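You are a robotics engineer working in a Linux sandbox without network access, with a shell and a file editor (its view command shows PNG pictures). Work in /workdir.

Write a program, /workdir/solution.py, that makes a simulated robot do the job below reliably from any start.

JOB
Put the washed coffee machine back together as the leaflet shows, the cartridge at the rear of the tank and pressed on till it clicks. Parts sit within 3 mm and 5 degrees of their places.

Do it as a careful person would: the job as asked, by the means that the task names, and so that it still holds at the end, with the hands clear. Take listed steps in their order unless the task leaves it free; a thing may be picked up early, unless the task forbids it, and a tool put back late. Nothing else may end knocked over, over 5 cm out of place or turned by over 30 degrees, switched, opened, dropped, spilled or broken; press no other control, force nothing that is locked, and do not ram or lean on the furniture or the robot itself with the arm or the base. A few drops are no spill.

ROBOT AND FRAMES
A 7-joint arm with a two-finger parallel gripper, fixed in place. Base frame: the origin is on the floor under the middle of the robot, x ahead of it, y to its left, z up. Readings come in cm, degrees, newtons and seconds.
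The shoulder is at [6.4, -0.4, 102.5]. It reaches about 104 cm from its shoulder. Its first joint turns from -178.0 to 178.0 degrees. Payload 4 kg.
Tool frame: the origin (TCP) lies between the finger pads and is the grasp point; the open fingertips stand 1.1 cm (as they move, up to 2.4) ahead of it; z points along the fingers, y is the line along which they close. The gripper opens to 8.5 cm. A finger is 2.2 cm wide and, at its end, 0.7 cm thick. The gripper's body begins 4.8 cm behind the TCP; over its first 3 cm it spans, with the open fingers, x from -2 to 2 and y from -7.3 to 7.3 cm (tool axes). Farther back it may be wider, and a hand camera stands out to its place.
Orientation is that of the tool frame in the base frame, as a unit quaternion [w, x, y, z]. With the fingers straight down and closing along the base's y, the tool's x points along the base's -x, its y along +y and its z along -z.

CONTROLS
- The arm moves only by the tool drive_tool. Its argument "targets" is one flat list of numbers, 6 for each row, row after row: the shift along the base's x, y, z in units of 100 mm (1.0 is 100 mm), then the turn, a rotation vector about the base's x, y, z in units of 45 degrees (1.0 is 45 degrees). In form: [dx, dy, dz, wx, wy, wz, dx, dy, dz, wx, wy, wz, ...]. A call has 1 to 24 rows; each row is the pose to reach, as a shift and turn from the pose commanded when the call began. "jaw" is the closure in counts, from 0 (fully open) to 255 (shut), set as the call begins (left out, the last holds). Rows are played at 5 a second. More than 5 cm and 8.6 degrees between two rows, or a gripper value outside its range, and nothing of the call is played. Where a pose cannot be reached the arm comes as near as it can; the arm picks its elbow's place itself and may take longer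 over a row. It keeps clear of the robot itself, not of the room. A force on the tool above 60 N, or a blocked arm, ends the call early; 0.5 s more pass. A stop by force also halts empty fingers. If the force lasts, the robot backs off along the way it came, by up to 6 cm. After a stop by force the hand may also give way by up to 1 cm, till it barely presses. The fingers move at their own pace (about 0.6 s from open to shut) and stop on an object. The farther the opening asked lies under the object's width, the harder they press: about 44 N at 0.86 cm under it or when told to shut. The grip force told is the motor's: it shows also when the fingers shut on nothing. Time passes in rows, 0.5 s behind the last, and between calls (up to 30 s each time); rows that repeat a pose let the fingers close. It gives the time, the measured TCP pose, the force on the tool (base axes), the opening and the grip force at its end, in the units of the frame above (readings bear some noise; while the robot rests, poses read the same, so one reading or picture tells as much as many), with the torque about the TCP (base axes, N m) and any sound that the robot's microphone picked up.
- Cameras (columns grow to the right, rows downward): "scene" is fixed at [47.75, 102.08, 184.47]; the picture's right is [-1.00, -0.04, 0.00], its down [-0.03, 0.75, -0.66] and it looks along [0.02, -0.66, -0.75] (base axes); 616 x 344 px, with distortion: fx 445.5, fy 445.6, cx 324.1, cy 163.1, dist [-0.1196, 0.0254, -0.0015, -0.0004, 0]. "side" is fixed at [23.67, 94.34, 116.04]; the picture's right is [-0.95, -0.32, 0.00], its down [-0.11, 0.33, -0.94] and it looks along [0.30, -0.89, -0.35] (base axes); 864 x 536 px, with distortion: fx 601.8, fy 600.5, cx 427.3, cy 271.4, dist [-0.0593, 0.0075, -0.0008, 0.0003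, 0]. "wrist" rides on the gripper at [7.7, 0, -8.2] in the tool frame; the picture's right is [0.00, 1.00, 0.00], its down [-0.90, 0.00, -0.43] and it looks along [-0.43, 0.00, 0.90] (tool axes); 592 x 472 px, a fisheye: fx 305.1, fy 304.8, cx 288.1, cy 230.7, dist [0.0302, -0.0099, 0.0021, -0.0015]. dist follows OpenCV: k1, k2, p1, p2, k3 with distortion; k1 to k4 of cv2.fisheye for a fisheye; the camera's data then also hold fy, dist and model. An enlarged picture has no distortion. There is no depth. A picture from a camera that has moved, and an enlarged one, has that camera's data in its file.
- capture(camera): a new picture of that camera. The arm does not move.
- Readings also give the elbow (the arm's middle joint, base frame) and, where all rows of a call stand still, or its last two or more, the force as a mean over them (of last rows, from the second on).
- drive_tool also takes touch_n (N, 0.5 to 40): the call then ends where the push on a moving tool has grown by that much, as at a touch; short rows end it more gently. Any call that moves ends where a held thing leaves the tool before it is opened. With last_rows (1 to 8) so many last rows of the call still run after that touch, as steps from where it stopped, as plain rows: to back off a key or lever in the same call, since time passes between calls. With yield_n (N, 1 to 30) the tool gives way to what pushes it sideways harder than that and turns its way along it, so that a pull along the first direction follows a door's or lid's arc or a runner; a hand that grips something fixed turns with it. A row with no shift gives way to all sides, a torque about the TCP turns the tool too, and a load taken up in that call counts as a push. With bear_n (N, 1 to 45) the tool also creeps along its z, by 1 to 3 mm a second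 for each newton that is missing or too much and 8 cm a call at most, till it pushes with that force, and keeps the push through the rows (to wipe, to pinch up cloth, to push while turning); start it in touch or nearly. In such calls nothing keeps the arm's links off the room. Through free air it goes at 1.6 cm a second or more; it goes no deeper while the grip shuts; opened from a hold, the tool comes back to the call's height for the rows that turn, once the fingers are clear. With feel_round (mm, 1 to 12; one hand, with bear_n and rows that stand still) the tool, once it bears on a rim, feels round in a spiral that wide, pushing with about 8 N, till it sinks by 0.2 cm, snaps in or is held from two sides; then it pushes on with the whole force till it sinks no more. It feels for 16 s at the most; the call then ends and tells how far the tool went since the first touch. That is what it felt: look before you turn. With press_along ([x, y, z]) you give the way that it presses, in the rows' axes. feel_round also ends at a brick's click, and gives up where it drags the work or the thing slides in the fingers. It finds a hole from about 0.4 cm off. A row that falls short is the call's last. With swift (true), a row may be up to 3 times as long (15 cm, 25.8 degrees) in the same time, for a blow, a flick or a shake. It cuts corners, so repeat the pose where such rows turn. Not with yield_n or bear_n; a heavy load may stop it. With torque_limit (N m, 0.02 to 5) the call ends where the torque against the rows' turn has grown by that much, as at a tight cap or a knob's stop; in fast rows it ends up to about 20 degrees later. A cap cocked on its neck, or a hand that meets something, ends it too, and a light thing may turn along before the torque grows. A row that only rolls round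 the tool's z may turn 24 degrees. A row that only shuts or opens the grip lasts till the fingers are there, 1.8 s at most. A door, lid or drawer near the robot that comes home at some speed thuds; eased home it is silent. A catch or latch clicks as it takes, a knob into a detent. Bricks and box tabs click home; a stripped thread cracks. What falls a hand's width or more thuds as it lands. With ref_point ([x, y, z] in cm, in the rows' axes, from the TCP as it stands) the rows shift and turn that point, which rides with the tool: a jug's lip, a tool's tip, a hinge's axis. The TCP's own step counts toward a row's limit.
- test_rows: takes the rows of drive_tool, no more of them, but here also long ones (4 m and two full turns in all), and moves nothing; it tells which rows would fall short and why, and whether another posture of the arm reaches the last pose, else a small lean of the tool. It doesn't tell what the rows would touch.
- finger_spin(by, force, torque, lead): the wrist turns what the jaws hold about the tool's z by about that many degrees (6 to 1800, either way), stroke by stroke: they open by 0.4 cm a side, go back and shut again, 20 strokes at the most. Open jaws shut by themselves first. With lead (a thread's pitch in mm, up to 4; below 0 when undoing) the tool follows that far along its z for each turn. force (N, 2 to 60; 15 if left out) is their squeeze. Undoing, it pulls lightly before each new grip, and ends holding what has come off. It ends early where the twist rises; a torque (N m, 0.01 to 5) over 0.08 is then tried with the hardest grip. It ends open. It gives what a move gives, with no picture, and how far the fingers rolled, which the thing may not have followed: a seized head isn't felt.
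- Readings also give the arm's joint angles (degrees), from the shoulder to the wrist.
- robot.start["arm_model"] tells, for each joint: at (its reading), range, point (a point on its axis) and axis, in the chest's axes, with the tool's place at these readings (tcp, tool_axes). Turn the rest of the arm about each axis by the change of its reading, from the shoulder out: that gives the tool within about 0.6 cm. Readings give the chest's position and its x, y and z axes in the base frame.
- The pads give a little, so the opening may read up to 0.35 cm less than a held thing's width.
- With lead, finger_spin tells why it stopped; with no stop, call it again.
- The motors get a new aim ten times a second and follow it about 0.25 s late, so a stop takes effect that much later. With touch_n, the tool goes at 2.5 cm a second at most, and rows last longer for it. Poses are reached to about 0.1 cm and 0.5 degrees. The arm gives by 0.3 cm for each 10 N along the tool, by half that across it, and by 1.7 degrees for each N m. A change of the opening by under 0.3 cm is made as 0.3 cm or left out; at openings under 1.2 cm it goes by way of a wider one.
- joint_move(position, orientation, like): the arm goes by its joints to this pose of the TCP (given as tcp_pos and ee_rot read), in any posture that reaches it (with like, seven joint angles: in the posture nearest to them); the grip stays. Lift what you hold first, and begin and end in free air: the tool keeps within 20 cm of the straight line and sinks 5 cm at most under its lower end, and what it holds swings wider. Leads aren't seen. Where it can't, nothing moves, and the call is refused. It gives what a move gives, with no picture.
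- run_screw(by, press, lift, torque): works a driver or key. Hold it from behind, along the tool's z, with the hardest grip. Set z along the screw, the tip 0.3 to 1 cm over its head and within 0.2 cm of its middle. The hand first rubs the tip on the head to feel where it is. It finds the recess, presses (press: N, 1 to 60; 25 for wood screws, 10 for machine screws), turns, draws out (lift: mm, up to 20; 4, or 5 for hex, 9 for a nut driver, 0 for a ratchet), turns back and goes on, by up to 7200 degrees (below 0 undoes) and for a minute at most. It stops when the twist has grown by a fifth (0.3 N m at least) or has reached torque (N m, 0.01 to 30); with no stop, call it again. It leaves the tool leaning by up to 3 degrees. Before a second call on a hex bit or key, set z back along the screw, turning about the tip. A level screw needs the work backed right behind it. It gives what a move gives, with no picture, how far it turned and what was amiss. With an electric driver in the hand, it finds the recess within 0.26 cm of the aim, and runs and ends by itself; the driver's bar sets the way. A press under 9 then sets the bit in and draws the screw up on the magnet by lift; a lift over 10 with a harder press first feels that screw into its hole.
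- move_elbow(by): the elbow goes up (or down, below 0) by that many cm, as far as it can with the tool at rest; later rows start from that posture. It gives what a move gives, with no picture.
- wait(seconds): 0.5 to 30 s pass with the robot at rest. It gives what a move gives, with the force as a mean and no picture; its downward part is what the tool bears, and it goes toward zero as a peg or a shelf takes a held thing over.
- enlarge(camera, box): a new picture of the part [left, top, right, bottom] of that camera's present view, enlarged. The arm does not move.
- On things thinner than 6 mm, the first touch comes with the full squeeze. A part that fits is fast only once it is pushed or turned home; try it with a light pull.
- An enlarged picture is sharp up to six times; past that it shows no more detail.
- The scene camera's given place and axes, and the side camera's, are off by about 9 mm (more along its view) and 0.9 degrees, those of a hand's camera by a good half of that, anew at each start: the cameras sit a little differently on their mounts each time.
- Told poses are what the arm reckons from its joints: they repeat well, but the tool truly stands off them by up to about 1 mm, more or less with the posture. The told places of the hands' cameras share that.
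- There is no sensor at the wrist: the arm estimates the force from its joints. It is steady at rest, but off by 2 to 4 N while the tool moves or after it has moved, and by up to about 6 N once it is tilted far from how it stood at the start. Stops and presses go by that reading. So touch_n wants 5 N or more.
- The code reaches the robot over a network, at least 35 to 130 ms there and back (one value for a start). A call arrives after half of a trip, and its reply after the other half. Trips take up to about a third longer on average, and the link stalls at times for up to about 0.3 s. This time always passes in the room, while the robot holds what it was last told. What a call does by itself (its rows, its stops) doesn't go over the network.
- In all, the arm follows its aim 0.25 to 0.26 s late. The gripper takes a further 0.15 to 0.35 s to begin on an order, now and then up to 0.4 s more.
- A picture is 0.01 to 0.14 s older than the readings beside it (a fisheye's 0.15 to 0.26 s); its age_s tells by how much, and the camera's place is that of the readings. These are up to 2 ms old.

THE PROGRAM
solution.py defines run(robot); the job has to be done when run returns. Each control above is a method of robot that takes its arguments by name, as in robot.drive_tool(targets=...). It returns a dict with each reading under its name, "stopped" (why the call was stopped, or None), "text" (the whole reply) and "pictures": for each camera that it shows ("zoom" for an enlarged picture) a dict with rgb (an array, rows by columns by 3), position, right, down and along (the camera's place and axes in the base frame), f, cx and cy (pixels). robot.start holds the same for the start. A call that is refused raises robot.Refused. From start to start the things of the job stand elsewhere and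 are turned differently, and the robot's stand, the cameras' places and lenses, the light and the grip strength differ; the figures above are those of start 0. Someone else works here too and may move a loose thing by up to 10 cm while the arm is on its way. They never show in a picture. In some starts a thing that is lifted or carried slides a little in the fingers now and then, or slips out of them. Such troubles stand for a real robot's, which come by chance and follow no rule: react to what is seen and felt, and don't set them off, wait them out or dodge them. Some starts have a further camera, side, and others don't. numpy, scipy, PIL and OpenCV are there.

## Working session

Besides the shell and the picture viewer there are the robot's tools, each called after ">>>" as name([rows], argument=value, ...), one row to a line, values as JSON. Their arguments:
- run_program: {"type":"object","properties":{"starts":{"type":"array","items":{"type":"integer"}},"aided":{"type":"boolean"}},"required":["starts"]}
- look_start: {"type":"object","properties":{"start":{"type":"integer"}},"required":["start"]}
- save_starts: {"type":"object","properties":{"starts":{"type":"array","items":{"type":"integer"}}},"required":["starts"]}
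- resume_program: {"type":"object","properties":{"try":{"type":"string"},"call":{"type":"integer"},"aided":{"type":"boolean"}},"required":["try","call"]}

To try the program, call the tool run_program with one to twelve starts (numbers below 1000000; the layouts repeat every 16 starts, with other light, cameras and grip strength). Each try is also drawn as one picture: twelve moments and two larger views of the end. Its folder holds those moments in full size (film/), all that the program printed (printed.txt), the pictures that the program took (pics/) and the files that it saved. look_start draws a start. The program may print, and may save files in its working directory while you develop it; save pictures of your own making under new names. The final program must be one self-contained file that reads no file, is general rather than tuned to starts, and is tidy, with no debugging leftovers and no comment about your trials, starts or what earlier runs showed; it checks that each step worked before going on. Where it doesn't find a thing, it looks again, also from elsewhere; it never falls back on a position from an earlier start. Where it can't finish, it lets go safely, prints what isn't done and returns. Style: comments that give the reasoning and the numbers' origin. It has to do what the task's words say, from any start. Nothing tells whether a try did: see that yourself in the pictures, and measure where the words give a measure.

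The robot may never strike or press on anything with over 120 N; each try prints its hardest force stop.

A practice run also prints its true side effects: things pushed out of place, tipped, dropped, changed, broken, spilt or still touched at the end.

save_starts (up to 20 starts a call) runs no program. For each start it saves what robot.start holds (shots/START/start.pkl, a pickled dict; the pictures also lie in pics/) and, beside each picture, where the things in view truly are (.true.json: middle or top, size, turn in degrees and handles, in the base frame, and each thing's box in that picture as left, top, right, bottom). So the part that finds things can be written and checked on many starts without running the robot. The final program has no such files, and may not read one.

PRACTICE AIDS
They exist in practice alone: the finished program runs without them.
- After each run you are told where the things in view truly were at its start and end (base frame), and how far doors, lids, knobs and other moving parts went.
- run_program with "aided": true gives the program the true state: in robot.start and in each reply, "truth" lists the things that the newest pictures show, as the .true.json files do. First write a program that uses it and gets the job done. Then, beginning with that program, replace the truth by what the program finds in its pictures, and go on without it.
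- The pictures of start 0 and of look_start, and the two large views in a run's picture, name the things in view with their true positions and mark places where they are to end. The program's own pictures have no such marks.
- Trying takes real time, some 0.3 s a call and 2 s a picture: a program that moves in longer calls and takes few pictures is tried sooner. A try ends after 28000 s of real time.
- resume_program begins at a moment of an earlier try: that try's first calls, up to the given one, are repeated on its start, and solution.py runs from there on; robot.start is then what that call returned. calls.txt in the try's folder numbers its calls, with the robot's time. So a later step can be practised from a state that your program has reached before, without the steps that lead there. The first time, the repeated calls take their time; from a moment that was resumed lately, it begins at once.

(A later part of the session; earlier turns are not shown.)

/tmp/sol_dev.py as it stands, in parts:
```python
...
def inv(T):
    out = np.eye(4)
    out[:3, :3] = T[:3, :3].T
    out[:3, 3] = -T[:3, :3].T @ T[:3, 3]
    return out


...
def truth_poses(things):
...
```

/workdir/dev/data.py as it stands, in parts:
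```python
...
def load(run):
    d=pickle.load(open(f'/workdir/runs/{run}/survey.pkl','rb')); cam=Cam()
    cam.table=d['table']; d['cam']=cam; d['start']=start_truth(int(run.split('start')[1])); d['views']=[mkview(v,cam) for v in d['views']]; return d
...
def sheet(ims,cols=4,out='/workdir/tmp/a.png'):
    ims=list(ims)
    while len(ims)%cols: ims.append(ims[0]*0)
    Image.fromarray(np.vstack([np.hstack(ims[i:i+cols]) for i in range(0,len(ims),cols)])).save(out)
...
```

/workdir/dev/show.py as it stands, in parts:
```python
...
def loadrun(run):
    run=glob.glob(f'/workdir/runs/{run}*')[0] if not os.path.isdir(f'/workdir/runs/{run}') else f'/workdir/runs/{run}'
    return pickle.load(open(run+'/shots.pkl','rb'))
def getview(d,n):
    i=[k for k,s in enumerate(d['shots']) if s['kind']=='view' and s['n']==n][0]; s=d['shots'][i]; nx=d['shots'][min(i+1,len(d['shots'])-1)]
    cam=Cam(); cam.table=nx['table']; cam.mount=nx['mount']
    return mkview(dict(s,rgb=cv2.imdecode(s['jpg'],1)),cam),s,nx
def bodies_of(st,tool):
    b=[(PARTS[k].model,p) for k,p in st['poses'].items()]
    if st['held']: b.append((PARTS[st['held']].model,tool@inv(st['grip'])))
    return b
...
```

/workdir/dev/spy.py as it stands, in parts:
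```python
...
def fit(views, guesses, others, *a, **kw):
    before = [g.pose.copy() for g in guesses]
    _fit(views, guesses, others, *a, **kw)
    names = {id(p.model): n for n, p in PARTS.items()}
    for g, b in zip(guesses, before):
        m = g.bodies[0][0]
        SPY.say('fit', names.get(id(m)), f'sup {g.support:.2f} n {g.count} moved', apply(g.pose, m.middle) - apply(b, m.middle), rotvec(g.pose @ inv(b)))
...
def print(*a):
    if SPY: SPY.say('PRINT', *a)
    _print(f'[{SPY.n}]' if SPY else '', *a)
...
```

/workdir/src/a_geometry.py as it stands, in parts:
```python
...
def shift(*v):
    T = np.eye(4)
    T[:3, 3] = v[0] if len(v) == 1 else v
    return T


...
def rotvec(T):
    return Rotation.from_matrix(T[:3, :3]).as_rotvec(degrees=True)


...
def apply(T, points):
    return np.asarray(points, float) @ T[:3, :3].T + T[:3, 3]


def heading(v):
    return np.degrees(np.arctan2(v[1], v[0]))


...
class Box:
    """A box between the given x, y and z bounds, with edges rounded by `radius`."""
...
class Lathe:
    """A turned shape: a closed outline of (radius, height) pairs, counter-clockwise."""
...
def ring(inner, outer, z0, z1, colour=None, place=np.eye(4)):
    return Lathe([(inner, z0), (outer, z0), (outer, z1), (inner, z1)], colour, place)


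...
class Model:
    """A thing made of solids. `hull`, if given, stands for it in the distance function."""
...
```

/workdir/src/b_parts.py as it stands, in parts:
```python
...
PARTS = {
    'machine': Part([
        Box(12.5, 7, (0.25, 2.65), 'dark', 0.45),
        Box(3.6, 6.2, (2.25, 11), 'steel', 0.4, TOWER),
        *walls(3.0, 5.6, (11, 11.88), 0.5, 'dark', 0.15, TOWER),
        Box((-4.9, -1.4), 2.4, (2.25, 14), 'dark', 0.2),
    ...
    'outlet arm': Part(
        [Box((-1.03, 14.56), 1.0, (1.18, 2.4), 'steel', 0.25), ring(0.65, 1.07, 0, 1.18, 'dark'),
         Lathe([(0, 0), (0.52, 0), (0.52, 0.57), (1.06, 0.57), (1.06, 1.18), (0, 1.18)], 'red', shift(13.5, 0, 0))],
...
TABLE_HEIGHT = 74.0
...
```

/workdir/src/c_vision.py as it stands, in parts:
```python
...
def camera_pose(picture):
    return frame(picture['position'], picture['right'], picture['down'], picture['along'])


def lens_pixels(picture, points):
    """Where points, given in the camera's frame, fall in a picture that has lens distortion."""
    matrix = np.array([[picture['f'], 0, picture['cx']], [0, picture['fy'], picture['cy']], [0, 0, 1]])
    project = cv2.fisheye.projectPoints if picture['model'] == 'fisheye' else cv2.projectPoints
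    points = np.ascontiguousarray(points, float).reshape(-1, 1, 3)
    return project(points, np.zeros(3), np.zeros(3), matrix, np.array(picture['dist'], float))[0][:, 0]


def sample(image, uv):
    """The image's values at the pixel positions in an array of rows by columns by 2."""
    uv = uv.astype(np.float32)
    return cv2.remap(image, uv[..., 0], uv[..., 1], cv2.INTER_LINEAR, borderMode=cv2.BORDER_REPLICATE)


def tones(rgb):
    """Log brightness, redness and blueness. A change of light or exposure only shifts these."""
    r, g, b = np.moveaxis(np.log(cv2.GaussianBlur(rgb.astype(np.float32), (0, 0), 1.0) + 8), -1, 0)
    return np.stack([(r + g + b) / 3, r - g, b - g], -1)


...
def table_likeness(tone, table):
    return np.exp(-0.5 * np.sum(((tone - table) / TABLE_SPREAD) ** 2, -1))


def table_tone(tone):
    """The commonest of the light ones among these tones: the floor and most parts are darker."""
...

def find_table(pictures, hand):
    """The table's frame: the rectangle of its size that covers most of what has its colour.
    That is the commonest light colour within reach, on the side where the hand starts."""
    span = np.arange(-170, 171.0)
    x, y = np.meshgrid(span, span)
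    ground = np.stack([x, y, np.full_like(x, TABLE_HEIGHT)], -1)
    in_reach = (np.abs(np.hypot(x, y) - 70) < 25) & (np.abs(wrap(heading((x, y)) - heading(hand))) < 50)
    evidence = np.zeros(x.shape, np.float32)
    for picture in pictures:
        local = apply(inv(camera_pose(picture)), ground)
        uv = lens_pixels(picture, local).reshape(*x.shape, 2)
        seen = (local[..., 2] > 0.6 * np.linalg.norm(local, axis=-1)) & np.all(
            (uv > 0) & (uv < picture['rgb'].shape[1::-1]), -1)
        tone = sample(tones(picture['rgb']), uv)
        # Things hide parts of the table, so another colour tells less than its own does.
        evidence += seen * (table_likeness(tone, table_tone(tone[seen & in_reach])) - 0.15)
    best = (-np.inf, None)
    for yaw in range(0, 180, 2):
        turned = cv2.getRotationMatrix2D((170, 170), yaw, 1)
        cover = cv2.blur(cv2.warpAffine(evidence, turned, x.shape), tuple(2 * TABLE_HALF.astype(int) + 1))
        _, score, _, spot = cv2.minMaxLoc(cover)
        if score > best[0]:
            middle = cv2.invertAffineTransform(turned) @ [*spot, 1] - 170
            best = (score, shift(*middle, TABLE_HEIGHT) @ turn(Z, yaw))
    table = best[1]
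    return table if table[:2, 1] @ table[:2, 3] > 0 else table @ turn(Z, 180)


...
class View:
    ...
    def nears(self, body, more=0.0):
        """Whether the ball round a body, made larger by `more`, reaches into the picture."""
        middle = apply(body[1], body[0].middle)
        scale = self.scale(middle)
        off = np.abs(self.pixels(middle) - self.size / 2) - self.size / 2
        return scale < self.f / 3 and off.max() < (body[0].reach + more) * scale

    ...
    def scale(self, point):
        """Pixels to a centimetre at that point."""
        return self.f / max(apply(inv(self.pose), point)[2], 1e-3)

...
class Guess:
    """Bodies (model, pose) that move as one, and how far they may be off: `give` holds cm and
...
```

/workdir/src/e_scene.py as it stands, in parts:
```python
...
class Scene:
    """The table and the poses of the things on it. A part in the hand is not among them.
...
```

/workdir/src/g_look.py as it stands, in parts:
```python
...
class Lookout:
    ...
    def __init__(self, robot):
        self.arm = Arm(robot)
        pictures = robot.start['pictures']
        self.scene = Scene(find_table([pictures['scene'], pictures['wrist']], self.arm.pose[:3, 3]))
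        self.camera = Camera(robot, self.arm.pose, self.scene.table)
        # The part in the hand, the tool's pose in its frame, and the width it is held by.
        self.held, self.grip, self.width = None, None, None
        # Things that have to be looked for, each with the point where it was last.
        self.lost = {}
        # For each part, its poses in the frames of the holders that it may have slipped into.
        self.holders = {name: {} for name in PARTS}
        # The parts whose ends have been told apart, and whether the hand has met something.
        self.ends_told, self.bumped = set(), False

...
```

View /workdir/tmp/a.png

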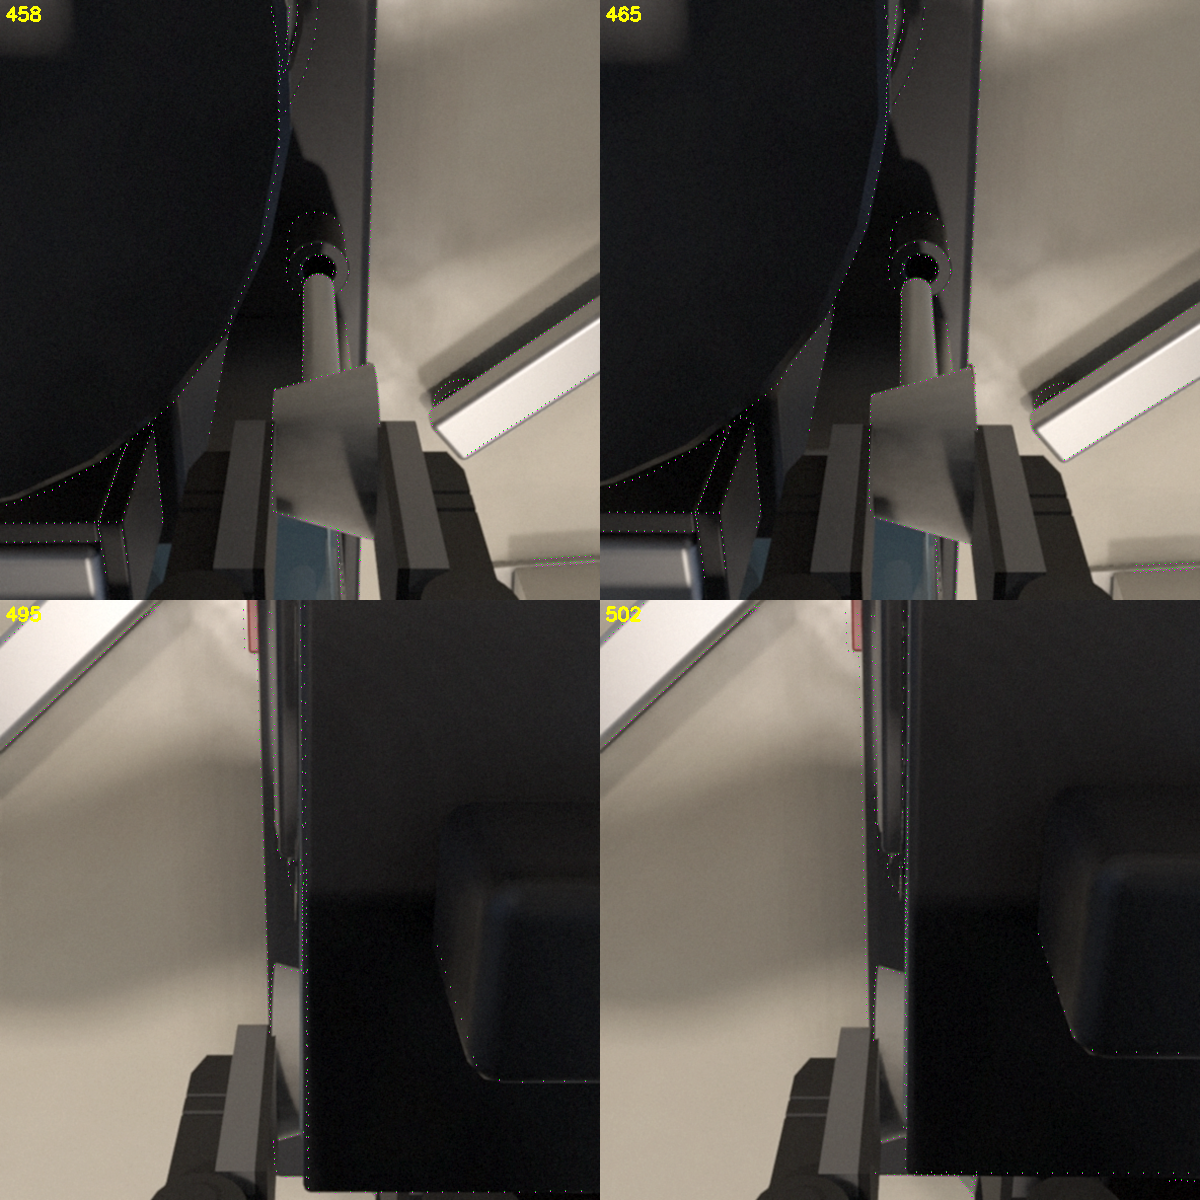

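```bash
cd /workdir && W=170 ./lg 017_start12 526 536 '> |< settle|joint|next_step|let_go|drive' | grep -v "fit machine\|fit pipe\|fit basket" | head -50; cd dev && python3 show.py 017_start12 526 531 533 535 -c 2 -s 600
```

```text
[ 526 1069.3] view 526
[ 526 1069.3] fit outlet arm sup 0.65 n 156 moved [-0.02 0. -0.01] [ 0.01 0.08 -0.89]
[ 526 1069.3] fit outlet arm sup 0.66 n 159 moved [-0.04 -0.05 0.14] [-0.02 0.3 -1.25]
[ 526 1069.3] < refit_held 0.651749691854701 outlet arm: d[-0.05 -0.04 -0.12] yaw -1.0 tilt 0.1/0 (0.0s)
[ 526 1069.3] < take outlet arm: d[-0.05 -0.04 -0.12] yaw -1.0 tilt 0.1/0; machine: d[ 0.11 0.03 -0.13] yaw 0.0 tilt 0.0/0 (1.9s)
[ 529 1075.5] view 529
[ 529 1075.5] < refit 0.11791239658757638 machine: d[ 0.04 0.06 -0.13] yaw 0.2 tilt 0.0/0 (0.4s)
[ 531 1076.8] view 531
[ 531 1076.8] fit outlet arm sup 0.59 n 150 moved [ 0.03 0.03 -0. ] [ 0.28 0.04 -0.35]
[ 531 1076.8] fit outlet arm sup 0.60 n 149 moved [ 0.01 0.08 -0.08] [-0.67 0.02 -0.3 ]
[ 531 1076.8] fit outlet arm sup 0.67 n 148 moved [0.02 0.24 0.01] [-0.47 -0.02 0.1 ]
[ 531 1076.8] < refit_held 0.6673719195259752 outlet arm: d[-0.04 0.1 -0.11] yaw -0.1 tilt 8.5/0 (0.0s)
[ 531 1076.8] < refit 0.10056733221244984 machine: d[-0.02 0.04 -0.13] yaw 0.1 tilt 0.0/0 (0.3s)
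[ 531 1076.8] < line_up None outlet arm: d[-0.04 0.1 -0.11] yaw -0.1 tilt 8.5/0; pipe: d[ 0.04 0.03 -0.13] yaw 0.0 tilt 0.1/0 (0.6s)
[ 533 1078.7] view 533
[ 533 1078.7] fit outlet arm sup 0.65 n 151 moved [-0. -0.01 -0. ] [-0.28 -0.07 0.37]
[ 533 1078.7] fit outlet arm sup 0.69 n 153 moved [-0. 0.03 0.03] [-2.85 -0.23 0.46]
[ 533 1078.7] < refit_held 0.6927877292733504 outlet arm: d[0.01 0.06 0.15] yaw 0.3 tilt 2.8/9 (0.0s)
[ 533 1078.7] < refit 0.061809442707613405 machine: d[ 0.01 0.05 -0.13] yaw 0.2 tilt 0.0/0 (0.3s)
[ 533 1078.7] < line_up None outlet arm: d[0.01 0.06 0.15] yaw 0.3 tilt 2.8/9; pipe: d[ 0.05 0.04 -0.13] yaw 0.0 tilt 0.1/0 (0.5s)
[ 535 1080.5] view 535
[ 535 1080.5] fit outlet arm sup 0.69 n 153 moved [0. 0.01 0. ] [-0.06 -0.02 0.07]
[ 535 1080.5] fit outlet arm sup 0.72 n 153 moved [ 0. 0.08 -0.02] [-1.66 -0.07 0.06]
[ 535 1080.5] < refit_held 0.6861607804501946 outlet arm: d[0.06 0.14 0.21] yaw 0.3 tilt 0.1/12 (0.0s)
[ 535 1080.5] < refit 0.08366333987093937 machine: d[-0.02 0.11 -0.13] yaw 0.1 tilt 0.0/0 (0.3s)
[ 535 1080.5] < line_up None outlet arm: d[0.06 0.14 0.21] yaw 0.3 tilt 0.1/12; pipe: d[ 0.03 0.1 -0.13] yaw 0.0 tilt 0.1/0 (0.5s)
```

View /workdir/tmp/a.png

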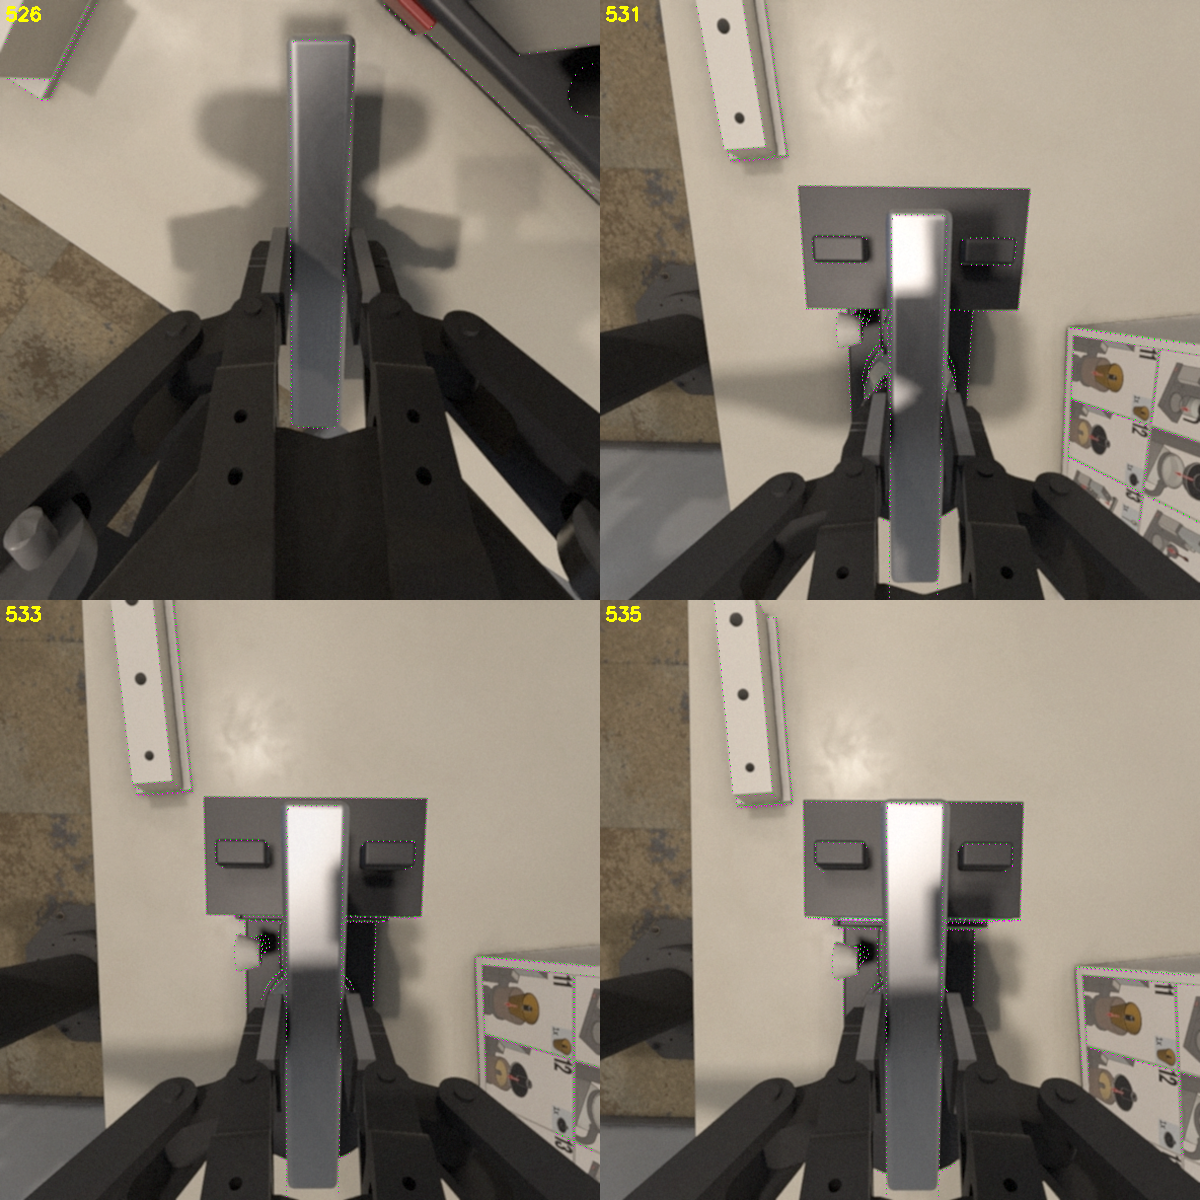

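```bash
cd /workdir && python3 - <<'EOF'
import json,glob
f=glob.glob('shots/0/pics/*scene*.true.json')[0]
d=json.load(open(f))
for t in (d if isinstance(d,list) else d.get('things',d)):
    print({k:v for k,v in t.items() if k in('name','size')})
EOF
cat dev/data.py dev/truthpose.py dev/t_true.py; sed -n 1,60p dev/dims.py
```

```text
{'name': 'coffee machine', 'size': [25.0, 14.0, 17.0]}
{'name': 'water tank', 'size': [5.8, 11.0, 10.0]}
{'name': 'riser pipe', 'size': [1.2, 1.2, 11.7]}
{'name': 'tank lid', 'size': [5.8, 11.0, 2.5]}
{'name': 'coffee jug', 'size': [13.1, 9.2, 8.0]}
{'name': 'jug lid', 'size': [7.6, 7.4, 2.2]}
{'name': 'mixing tube', 'size': [2.2, 2.1, 8.5]}
{'name': 'basket bracket', 'size': [13.4, 8.6, 2.8]}
{'name': 'filter basket', 'size': [9.0, 9.0, 6.0]}
{'name': 'mesh filter', 'size': [7.3, 7.3, 4.7]}
{'name': 'basket lid', 'size': [9.2, 9.2, 3.7]}
{'name': 'outlet arm', 'size': [15.7, 2.2, 2.4]}
{'name': 'coffee scoop', 'size': [3.2, 1.8, 9.3]}
{'name': 'filter cartridge', 'size': [2.6, 2.6, 8.7]}
{'name': 'drying block', 'size': [19.0, 6.0, 3.2]}
import sys,pickle,time,glob,os; sys.path.insert(0,'/workdir/src')
from c_vision import *
from PIL import Image
np.set_printoptions(suppress=True,precision=2,linewidth=200)
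class Cam: 
    def __init__(s): s.mount=np.eye(4)
def mkview(v,cam):
    t=v['told']; cam.on_tool=inv(v['tool'])@t; w=View(dict(rgb=v['rgb'],position=t[:3,3],right=t[:3,0],down=t[:3,1],along=t[:3,2],f=v['f'],cx=v['centre'][0],cy=v['centre'][1]),cam,v['tool'],v['opening']); w.kind=v.get('kind'); return w
exec(open('/workdir/dev/truthpose.py').read())
import json
def start_truth(s):
    th={}
    for f in glob.glob(f'/workdir/shots/{s%16}/pics/*.true.json'):
        for t in json.load(open(f))['things']: th[t['name']]=t
    return truth_poses(th.values())
def load(run):
    d=pickle.load(open(f'/workdir/runs/{run}/survey.pkl','rb')); cam=Cam()
    cam.table=d['table']; d['cam']=cam; d['start']=start_truth(int(run.split('start')[1])); d['views']=[mkview(v,cam) for v in d['views']]; return d
def draw(view,bodies,others=(),size=480,gamma=.8):
    im=cv2.resize(((view.rgb/255.)**gamma*255).astype(np.uint8),(size,size),interpolation=cv2.INTER_CUBIC); k=size/view.size[0]
    for b in bodies:
        e=view.edges(b,list(bodies)+list(others))
        for (u,v) in (view.pixels(apply(b[1],e['points']))+.5)*k-.5:
            if 0<=u<size-1 and 0<=v<size-1: im[int(round(v)),int(round(u))]=(0,255,0); im[min(int(round(v))+1,size-1),int(round(u))]=(255,0,255)
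    return im
def sheet(ims,cols=4,out='/workdir/tmp/a.png'):
    ims=list(ims)
    while len(ims)%cols: ims.append(ims[0]*0)
    Image.fromarray(np.vstack([np.hstack(ims[i:i+cols]) for i in range(0,len(ims),cols)])).save(out)
RUNS=sorted(r.split('/')[-2] for r in glob.glob('/workdir/runs/*/survey.pkl') if '009_' not in r)
def level(model,pose): return shift(*apply(pose,model.middle)[:2],pose[2,3])
TRUTH_NAMES = {'coffee machine': 'machine', 'water tank': 'tank', 'riser pipe': 'pipe', 'tank lid': 'tank lid', 'coffee jug': 'jug', 'jug lid': 'jug lid',
  'mixing tube': 'tube', 'basket bracket': 'bracket', 'filter basket': 'basket', 'mesh filter': 'mesh', 'basket lid': 'basket lid', 'outlet arm': 'outlet arm',
  'coffee scoop': 'scoop', 'filter cartridge': 'cartridge', 'drying block': 'block', 'leaflet': 'leaflet'}
def truth_poses(things):
    out = {}
    for t in things:
        n = TRUTH_NAMES.get(t['name'])
        if n is None: continue
        R = turn(Z, t['yaw'])
        if n == 'cartridge': R = R @ turn(Y, t['tilt'])
        if n == 'scoop': R = R @ turn(X, t['tilt'])
        out[n] = shift(t['centre']) @ R @ shift(-PARTS[n].model.middle)
    if 'block' not in out and 'tube' in out: out['block'] = out['tube'] @ shift(0, 0, -.4)
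    return out
"""t_true.py RUN n.. : views with the true poses overlaid"""
from show import *
d=loadrun(sys.argv[1]); ims=[]
for n in map(int,sys.argv[2:]):
    v,s,nx=getview(d,n); tp=truth_poses([t for k,t in s['things'].items()])
    b=[(PARTS[k].model,p) for k,p in tp.items() if k not in('leaflet','block')]
    b=[x for x in b if v.nears(x)]
    im=draw(v,b,size=700); cv2.putText(im,str(n),(5,20),0,.6,(255,255,0),2); ims.append(im)

sheet(ims,2)
# parametric models for measuring
import sys; sys.path.insert(0,'/workdir/src')
from a_geometry import *
class D(dict):
    def __call__(s,k,v):
        if k not in s: s[k]=v
        return s[k]
def machine(d):
    tx=d('tx',-8.5); bz=d('bz',2.2); tz=d('tz',11.0); px=d('px',-3.0); cz=d('cz',14.2)
    return [Box(d('bx',12.5),d('by',7),(d('b0',0.2),bz),'dark',d('br',0.3)),
      Box(d('twx',3.5),d('twy',6.1),(bz-.4,tz),'steel',d('tr',0.3),shift(tx,0,0)),
      *walls(d('rx',3.0),d('ry',5.6),(tz,d('rz',12.0)),d('rt',0.5),'dark',d('rr',0.12),shift(tx,0,0)),
      Box((d('c0',-5),d('c1',-1.4)),d('cy',2.2),(bz-.4,cz),'dark',d('cr',0.3)),
      Box(d('pw',0.7),d('py',1.4),(cz-.4,17.0),'steel',d('pr',0.2),shift(px,0,0)),
      ring(d('pi',4.8),d('po',5.25),bz,d('pz',2.8),'dark',shift(d('plx',5.0),0,0)),
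      ring(d('si',0.5),d('so',0.9),bz,d('sz',5.0),'dark',shift(d('sx',-2.2),d('sy',-5.0),0)),
      Box((d('w0',-10),d('w1',-7.8)),(d('wy',-7.4),-6.9),(d('wz0',0.7),d('wz1',1.7)),'red',0.1)]
def tank(d):
    t=d('t',0.25); f=d('f',0.3); sz=d('sz',2.6); pz=d('pz',1.2)
    return walls(d('x',2.9)-t,d('y',5.5)-t,(0,d('z',10)),t,'teal')+[Box(2.7,5.3,(0,f),'teal'),
      Lathe([(d('si',0.65),f),(d('so',1.05),f),(d('so',1.05),sz),(d('sc',0.8),sz),(d('si',0.65),sz-0.15)],'dark'),rod(d('pr',0.6),f,pz,'white',0.12,shift(0,d('py',3.15),0))]
def tank_lid(d):
    z0=d('z0',0.5); z1=d('z1',0.8)
    return [Box(d('x',2.9),d('y',5.5),(z0,z1),'dark'),Box(d('lx',2.5),d('ly',5.1),(0,z0),'dark')]+[Box(d('tx',0.6),(s*d('t0',2.2),s*d('t1',4.6)),(z1-.2,d('tz',2.5)),'dark',d('tr',0.2)) for s in (-1,1)]+[ring(d('h',0.75),1.0,z0,z1+0.001,'dark')]
def cartridge(d):
    b=d('b',0.15)
    return [Lathe([(0,0),(d('r0',1.25),0),(d('r',1.3),0.05),(d('r',1.3),d('z',4.7)-b),(d('r',1.3)-b,d('z',4.7)),(0,d('z',4.7))],'white'),rod(d('hr',0.65),4.0,d('top',8.7),'blue',d('hb',0.1))]
def pipe(d): return [rod(d('r',0.6),0,11.7,'steel',d('b',0.15))]
def tube(d): return [rod(d('r',0.5),0,d('z',7.3),'red',0.1),Lathe([(0.4,d('z',7.3)),(d('R',1.1),d('z',7.3)),(d('R',1.1),8.5),(d('ri',0.7),8.5),(d('rj',0.4),d('zj',8.1))],'red')]
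def block(d): return [Box(d('fx',9.5),d('fy',3),(0,d('fz',0.4)),'white',0.05),Box(d('x',9),d('y',2),(0.3,3.2),'white'),ring(d('h',0.5),1.0,0.4,3.201,'white',shift(d('hx',7),0,0))]
def scoop(d):
    # upright frame: z along the handle from its tip, the bowl opens to -y
    return [rod(d('r',0.4),0,d('L',6.5),'white',0.1,shift(0,d('hy',0.0),0)),Lathe([(0,-0.9),(d('r0',1.15),-0.9),(d('r1',1.6),0.9),(0,0.9)],'white',shift(0,0,d('c',7.7))@turn(X,90))]
def arm(d):
    z=d('z',1.2)
    return [Box((d('x0',-1.1),d('x1',14.6)),d('y',1.1),(z,2.4),'steel',d('r',0.25)),ring(0.65,d('sr',1.05),0,z,'dark'),
            Lathe([(0,0),(d('n0',0.55),0),(d('n0',0.55),d('nz',0.6)),(d('n1',1.0),d('nz',0.6)),(d('n1',1.0),z),(0,z)],'red',shift(d('nx',13.5),0,0))]
def bracket(d):
    t=d('t',0.8); c=d('c',8.0)
    return walls(d('ix',0.8),d('iy',1.5),(0,d('h',2.8)),d('w',0.35),'dark')+[Box((1.1,4.5),d('ay',1.5),(0,t),'dark'),
       Lathe([(d('ri',3.0),0),(d('ro',4.3),0),(d('ro',4.3),t),(d('rc',3.2),t),(d('ri',3.0),t-d('cz',0.3))],'dark',shift(c,0,0))]
def basket(d):
    return [Lathe([(0,0),(d('r0',2.8),0),(d('r1',2.85),d('z1',1.0)),(d('r2',3.5),d('z1',1.0)),(d('r3',4.5),6),(d('r4',4.2),6),(d('r5',3.3),d('z5',1.3)),(d('r6',2.6),d('z5',1.3)),(d('r7',2.55),d('z7',0.3)),(0,d('z7',0.3))],'brown')]
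def mesh(d):
    zt=d('zt',4.4)
    return [Lathe([(0,0),(d('r0',2.2),0),(d('r1',3.5),d('z1',4.1)),(d('r2',3.65),d('z1',4.1)),(d('r2',3.65),zt),(d('r4',3.4),zt),(d('r5',2.05),d('z5',0.2)),(0,d('z5',0.2))],'gold'),
       rod(d('sr',0.3),0.2,3.4,'dark'),rod(d('kr',0.7),d('k0',3.2),d('k1',4.7),'dark',0.1)]
def blid(d):
    return [Lathe([(d('hi',0.7),0),(d('r0',3.9),0),(d('r0',3.9),d('z0',0.6)),(d('R',4.6),d('z0',0.6)),(d('R',4.6),d('z1',0.9)),(d('kr',1.2),d('z2',1.0)),(d('kr',1.2),3.7),(d('hc',0.85),3.7),(d('hi',0.7),3.5)],'dark')]
def jlid(d):
    return [Lathe([(d('hi',0.55),0),(d('r0',3.1),0),(d('r0',3.1),d('z0',0.7)),(d('R',3.78),d('z0',0.7)),(d('R',3.78),d('z1',1.1)),(d('kr',1.55),d('z2',1.15)),(d('kr',1.55),2.2),(d('hc',0.75),2.2),(d('hi',0.55),2.0)],'dark')]
def jug(d):
    hr=d('hr',0.55); hz=d('hz',7.3)
    P=[(4.2,0,hz),(d('p1x',6.6),0,d('p1z',7.2)),(d('p2x',7.6),0,d('p2z',6.6)),(d('p3x',7.95),0,d('p3z',5.5)),(d('p4x',7.9),0,d('p4z',2.0))]
    return [Lathe([(0,0),(d('r0',4.55),0),(d('r1',4.6),d('z1',5.0)),(3.7,d('z2',7.2)),(0,d('z2',7.2))],'glass'),ring(d('bi',3.6),d('bo',3.75),d('b0',7.2),d('b1',8.0),'dark'),
      Box((3.7,d('mx',4.4)),d('my',0.6),(d('m0',6.8),d('m1',8.0)),'dark')]+[rod(hr,0,np.linalg.norm(np.subtract(b,a)),'dark',0,along(a,b)) for a,b in zip(P,P[1:])]
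```

```bash
cd /workdir/dev && cat > t_arm.py <<'EOF'
from show import *
from d_arm import *
data=[]
for run in sorted(glob.glob('/workdir/runs/01[67]*')):
    d=loadrun(os.path.basename(run))
    for s in d['shots']:
        if s['kind']=='view' and 'outlet arm' in s['fresh'] and 'outlet arm' in s['poses'] or (s['kind']=='view' and s['held']=='outlet arm'):
            t=s['things'].get('outlet arm')
            if not t or t.get('tilt',0)>0: continue
            v,_,_=getview(d,s['n']); pose=truth_poses([t])['outlet arm']
            if v.nears((PARTS['outlet arm'].model,pose)) and v.scale(pose[:3,3])>17:
                data.append((run[-11:],s['n'],s['held']=='outlet arm',v,pose,[b for k,b in zip(s['poses'],bodies_of(s,v.tool)) if k!='outlet arm']))
print(len(data),sum(d[2] for d in data))
for y,r,x0,x1 in [(1.0,.25,-1.03,14.56),(1.1,.25,-1.1,14.6),(1.1,.15,-1.1,14.6),(1.1,.35,-1.1,14.6),(1.1,.45,-1.1,14.6),(1.1,0,-1.1,14.6),(1.05,.25,-1.08,14.58)]:
    m=Model([Box((x0,x1), y, (1.18, 2.4), 'steel', r), ring(0.65, 1.07, 0, 1.18, 'dark'),
         Lathe([(0, 0), (0.52, 0), (0.52, 0.57), (1.06, 0.57), (1.06, 1.18), (0, 1.18)], 'red', shift(13.5, 0, 0))])
    out=[]
    for run,n,held,v,pose,others in data:
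        g=Guess([(m,pose)],[.2,.2,.2,1,3,1.5],pose@shift(m.middle)); fit([v],[g],others,.3)
        e=inv(pose@shift(m.middle))@g.pose@shift(m.middle)
        if g.count>60: out.append([held,g.support,*e[:3,3],*rotvec(e)])
    out=np.array(out)
    for h in (1,0):
        o=out[out[:,0]==h]; print(y,r,'held' if h else 'free',len(o),o[:,1:].mean(0),o[:,2:].std(0))
EOF
python3 t_arm.py
```

```text
439 26
1.0 0.25 held 26 [ 0.74 -0.01  0.02  0.01  0.03  0.04 -0.02] [0.08 0.06 0.11 0.15 0.86 0.62]
1.0 0.25 free 85 [ 0.76  0.01 -0.    0.02 -0.07 -0.04 -0.07] [0.1  0.12 0.1  0.56 0.72 0.35]
1.1 0.25 held 26 [ 0.8  -0.    0.   -0.05  0.01  0.18 -0.1 ] [0.06 0.05 0.08 0.05 0.77 0.33]
1.1 0.25 free 81 [ 0.79  0.02 -0.01 -0.07  0.06  0.16 -0.02] [0.08 0.09 0.08 0.31 0.88 0.51]
1.1 0.15 held 26 [ 0.77  0.    0.   -0.12  0.02  0.22 -0.1 ] [0.06 0.05 0.08 0.05 0.81 0.32]
1.1 0.15 free 81 [ 0.74  0.01 -0.01 -0.14  0.17  0.1  -0.02] [0.09 0.13 0.11 0.91 1.18 0.6 ]
1.1 0.35 held 26 [ 0.79 -0.01  0.    0.01 -0.    0.11 -0.1 ] [0.07 0.05 0.08 0.04 0.77 0.33]
1.1 0.35 free 82 [ 0.78  0.02  0.   -0.02 -0.03  0.09  0.01] [0.09 0.09 0.12 0.33 0.78 0.45]
1.1 0.45 held 26 [ 0.78 -0.    0.    0.04  0.03 -0.26 -0.13] [0.07 0.06 0.13 0.09 1.17 0.36]
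1.1 0.45 free 84 [ 0.75  0.01  0.01 -0.   -0.12 -0.09 -0.07] [0.09 0.11 0.15 0.78 1.02 0.42]
1.1 0 held 26 [ 0.73  0.01  0.   -0.19  0.01  0.07 -0.09] [0.1  0.05 0.05 0.07 0.7  0.3 ]
1.1 0 free 105 [ 0.67  0.01 -0.01 -0.12  0.08  0.21 -0.09] [0.1  0.13 0.15 1.02 1.4  0.56]
1.05 0.25 held 26 [ 0.77 -0.02  0.02  0.06  0.01 -0.22 -0.2 ] [0.08 0.06 0.17 0.05 1.37 0.39]
1.05 0.25 free 85 [ 0.77  0.01  0.   -0.02 -0.01 -0.17 -0.06] [0.09 0.09 0.15 0.22 1.21 0.36]
```

```bash
cd /workdir && python3 - <<'EOF'
import re
s=open('src/b_parts.py').read()
s=s.replace("[Box((-1.03, 14.56), 1.0, (1.18, 2.4), 'steel', 0.25)","[Box((-1.1, 14.6), 1.1, (1.18, 2.4), 'steel', 0.32)")
open('src/b_parts.py','w').write(s)
EOF
cat dev/t_light.py; cd dev; python3 - <<'EOF'
from data import *
ims=[]
for s in (1037,14):
    st=pickle.load(open(f'/workdir/shots/{s}/start.pkl','rb'))
    print(st['tcp_pos'],list(st['pictures']))
    for k in ('scene','wrist','side'):
        p=st['pictures'].get(k)
        ims.append(cv2.resize(p['rgb'],(520,360)) if p else np.zeros((360,520,3),np.uint8))
sheet(ims,3)
EOF
```

```text
from data import *
from d_arm import *
class R: pass
res=[]
for s in sorted(map(int,os.listdir('/workdir/shots'))):
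    r=R(); r.start=pickle.load(open(f'/workdir/shots/{s}/start.pkl','rb')); arm=Arm(r); pics=r.start['pictures']
    table=find_table([pics['scene'],pics['wrist']],arm.pose[:3,3])
    x,y=np.meshgrid(np.arange(-55,56,2.),np.arange(-32,10,2.)); g=apply(table,np.column_stack([x.ravel(),y.ravel(),0*x.ravel()]))
    out=[]
    for c in ('wrist','scene','side'):
        if c not in pics: out+= [np.nan,np.nan]; continue
        p=pics[c]; loc=apply(inv(camera_pose(p)),g); uv=lens_pixels(p,loc); ok=(loc[:,2]>.7*np.linalg.norm(loc,axis=1))&np.all((uv>0)&(uv<p['rgb'].shape[1::-1]),1)
        v=sample(p['rgb'],uv[ok][None])[0].astype(float); out+=[np.percentile(v.mean(1),70),np.mean(v.min(1)>248)]
    res.append((s,out,table[:2,3],heading(table[:3,0])))
for s,o,t,h in sorted(res,key=lambda r:-r[1][0]): print(s,s%16,np.array(o),t.round(0),round(h))
top=[r[0] for r in sorted(res,key=lambda r:-r[1][0])]
ims=[]
for s in top[:8]+top[-4:]:
    im=cv2.resize(pickle.load(open(f'/workdir/shots/{s}/start.pkl','rb'))['pictures']['wrist']['rgb'],(400,319)); cv2.putText(im,str(s),(5,20),0,.6,(255,0,0),2); ims.append(im)
sheet(ims,4)
[34.84, -26.97, 111.37] ['scene', 'wrist', 'side']
[32.35, 37.15, 101.63] ['scene', 'wrist', 'side']
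```

View /workdir/tmp/a.png

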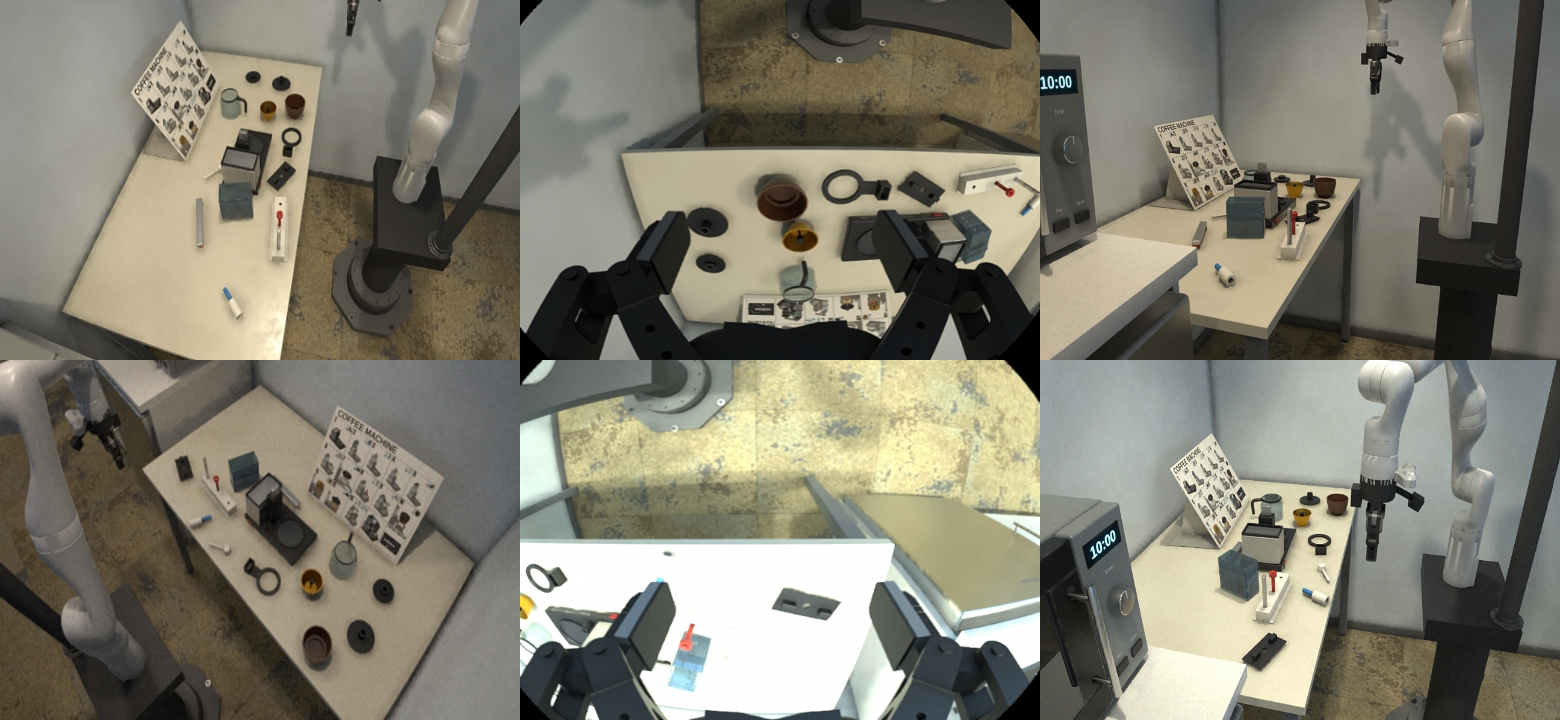

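```bash
cd /workdir && grep "view" runs/017_start14/log.txt | head -16 | awk '{printf "%s ",$NF}'; grep "< find\|< survey" runs/017_start14/log.txt | head -20 | cut -c1-150; cd dev; python3 show.py 017_start14 1-24 -c 4 -s 380 -p
```

```text
3 6 9 12 15 18 21 24 27 30 33 36 39 42 45 48 [  18   25.7]  < find False  (2.2s)
[  18   25.7]  < find False  (3.7s)
[  21   35.6]  < find_in_holder False  (0.0s)
[  21   35.6]  < find False  (0.0s)
[  27   43.9]  < find_in_holder False  (0.0s)
[  27   43.9]  < find False  (0.3s)
[  45   68.1]  < find False  (2.2s)
[  63   89.8]  < find False  (2.0s)
[  66   96.1]  < find_in_holder False  (0.0s)
[  66   96.1]  < find False  (0.3s)
[  72  103.7]  < find_in_holder False  (0.0s)
[  72  103.7]  < find False  (1.5s)
[  90  130.4]  < find True machine: d[0.26 0.39 0.  ] yaw 0.2 tilt 0.0/0 (1.1s)
[ 106  159.7]  < find False  (3.8s)
[ 106  159.7]  < find False  (2.2s)
[ 106  159.7]  < find False  (3.9s)
[ 106  159.7]  < find True tank lid: d[0.08 0.07 0.04] yaw 0.3 tilt 0.0/0 (1.1s)
[ 106  159.7]  < find False  (2.1s)
[ 106  159.7]  < find True jug lid: d[-0.05  0.05  0.02] yaw 0.0 tilt 0.0/0 (1.3s)
[ 106  159.7]  < find False  (2.1s)
```

View /workdir/tmp/a.png

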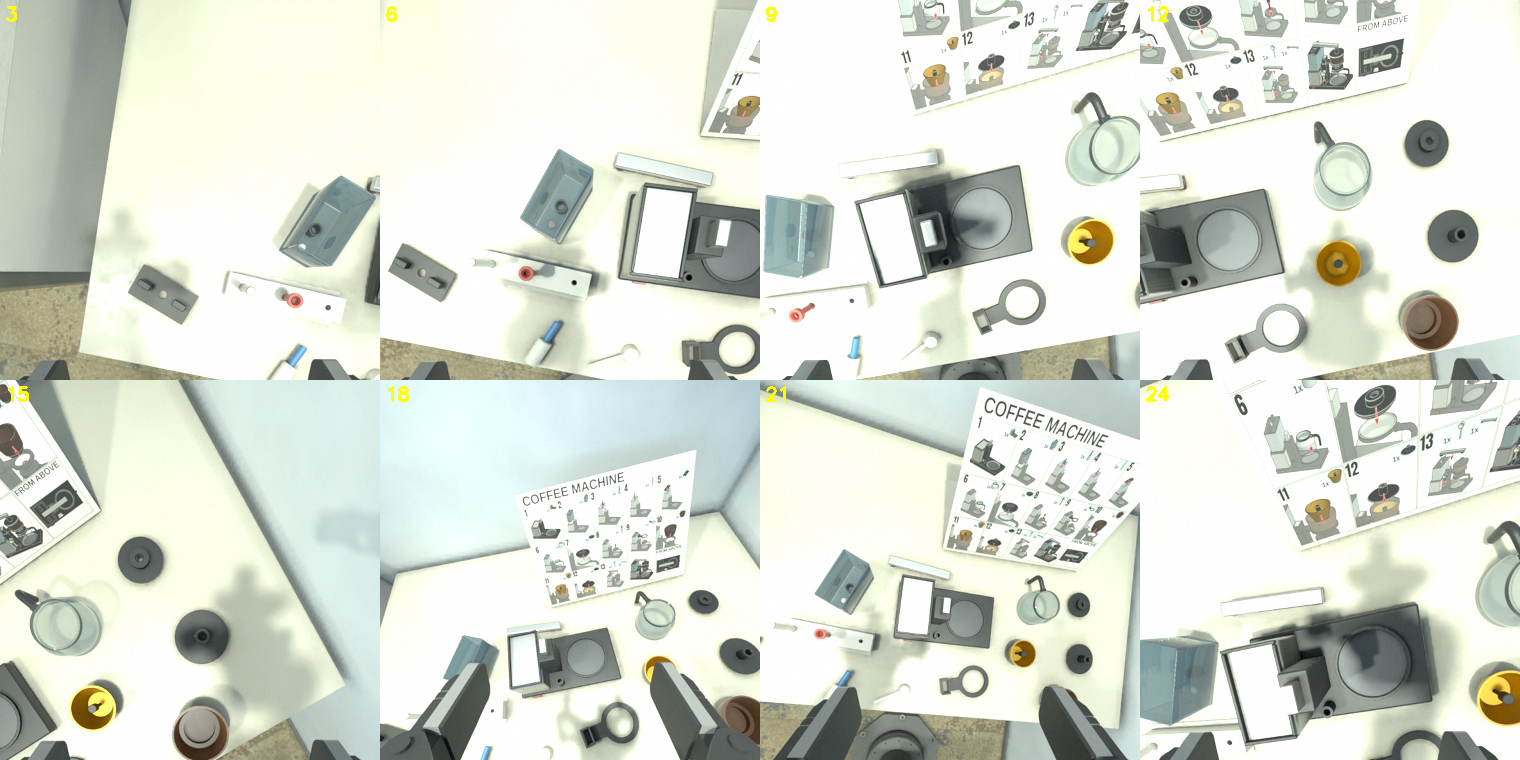

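```bash
cd /workdir/dev && python3 - <<'EOF'
from data import *
out=[]
for s in sorted(map(int,os.listdir('/workdir/shots'))):
    st=pickle.load(open(f'/workdir/shots/{s}/start.pkl','rb')); pics=st['pictures']
    T=find_table([pics['scene'],pics['wrist']],np.array(st['tcp_pos']))
    p=pics['scene']; c,a=np.array(p['position']),np.array(p['along']); aim=c+a*(74-c[2])/a[2]
    out.append((s,*T[:2,3],heading(T[:3,0]),*apply(inv(T),aim)[:2],*apply(inv(T),st['tcp_pos'])[:2],*apply(inv(T),(0,0,74))[:2]))
out=np.array(out); np.save('/workdir/tmp/tables.npy',out)
ok=out[:,0]!=1037
print(out[ok].min(0),out[ok].max(0),out[ok].mean(0),sep='\n'); print(out[~ok])
EOF
```

```text
[  0.    55.27  -6.41 -92.   -13.45 -28.33 -51.15 -46.65 -31.   -79.  ]
[1059.     79.     48.37  -44.     13.47    0.5    31.57  -12.21   21.    -62.  ]
[811.37  71.19  10.74 -81.73   0.03 -12.99  -7.84 -30.36   0.28 -73.17]
[[1037.     47.98  -72.55 -166.    -25.6   -73.78    1.72  -47.4    29.    -82.  ]]
```

```bash
cd /workdir && python3 - <<'EOF'
s=open('src/c_vision.py').read()
old=s[s.index("def find_table"):s.index("    best = (-np.inf, None)\n    for yaw in range(0, 180, 2)")]
new='''def find_table(pictures):
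    """The table's frame: the rectangle of its size that covers most of what has its colour.
    That is the commonest light colour round the spot that the scene camera is aimed at."""
    span = np.arange(-170, 171.0)
    x, y = np.meshgrid(span, span)
    ground = np.stack([x, y, np.full_like(x, TABLE_HEIGHT)], -1)
    _, _, sight, eye = camera_pose(pictures['scene'])[:3].T
    aimed_at = np.linalg.norm(ground - eye - sight * (TABLE_HEIGHT - eye[2]) / sight[2], axis=-1) < 35
    evidence = np.zeros(x.shape, np.float32)
    for picture in (pictures['scene'], pictures['wrist']):
        local = apply(inv(camera_pose(picture)), ground)
        uv = lens_pixels(picture, local).reshape(*x.shape, 2)
        seen = (local[..., 2] > 0.6 * np.linalg.norm(local, axis=-1)) & np.all(
            (uv > 0) & (uv < picture['rgb'].shape[1::-1]), -1)
        if seen[aimed_at].mean() > 0.25:
            tone = sample(tones(picture['rgb']), uv)
            # Things hide parts of the table, so another colour tells less than its own does.
            evidence += seen * (table_likeness(tone, table_tone(tone[seen & aimed_at])) - 0.15)
'''
s=s.replace(old,new)
open('src/c_vision.py','w').write(s)
s=open('src/g_look.py').read()
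s=s.replace("""        pictures = robot.start['pictures']
        self.scene = Scene(find_table([pictures['scene'], pictures['wrist']], self.arm.pose[:3, 3]))
""","""        self.scene = Scene(find_table(robot.start['pictures']))
""")
open('src/g_look.py','w').write(s)
EOF
sed -i "s/find_table(\[pics\['scene'\],pics\['wrist'\]\],arm.pose\[:3,3\])/find_table(pics)/" dev/*.py; grep -n "find_table" dev/*.py | cut -c1-120
cd dev; python3 - <<'EOF'
from data import *
old=np.load('/workdir/tmp/tables.npy'); res=[]
for o in old:
    s=int(o[0]); st=pickle.load(open(f'/workdir/shots/{s}/start.pkl','rb'))
    T=find_table(st['pictures']); n=np.array([*T[:2,3],heading(T[:3,0])]); res.append((s%16,*n))
    if np.abs(n-o[1:4]).max()>2.1: print(s,n,o[1:4])
res=np.array(res)
for l in range(16): r=res[res[:,0]==l]; print(l,r[:,1:].mean(0),np.ptp(r[:,1:],axis=0))
EOF
```

```text
dev/t_light.py:7:    table=find_table(pics)
dev/t_plan.py:6:    pics=r.start['pictures']; scene=Scene(find_table(pics))
dev/t_table.py:9:    t=time.time(); T=find_table([d['pictures']['scene'],d['pictures']['wrist']],over)
dev/x_survey.py:15:    scene = Scene(find_table([pics['scene'], pics['wrist']], arm.pose[:3, 3]))
1037 [ 78.   4. -90.] [  47.98  -72.55 -166.  ]
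0 [ 72.78   0.3  -90.4 ] [3.08 6.48 2.  ]
1 [ 78.4   1.  -90. ] [3. 3. 0.]
2 [ 63.41   1.15 -90.4 ] [3.03 2.27 2.  ]
3 [ 73.29  32.37 -44.8 ] [4.5  2.62 2.  ]
4 [ 72.5  18.  -90. ] [1. 5. 0.]
5 [ 63.78   1.94 -90.5 ] [1.1 3.  2. ]
6 [ 79.     7.25 -90.  ] [0. 2. 0.]
7 [ 57.16  46.35 -45.5 ] [4.96 1.34 2.  ]
8 [ 68.42   2.52 -90.4 ] [2.1  3.41 2.  ]
9 [ 73.2   2.6 -90. ] [2. 4. 0.]
10 [ 68.94  -4.17 -90.8 ] [1.89 3.41 2.  ]
11 [ 58.53  46.16 -44.8 ] [3.76 3.5  2.  ]
12 [ 78.   16.6 -90. ] [2. 6. 0.]
13 [ 78.63   1.85 -90.4 ] [1. 4. 2.]
14 [ 79.  -4. -90.] [2. 6. 0.]
15 [ 73.85   5.48 -90.4 ] [2.23 1.   2.  ]
```

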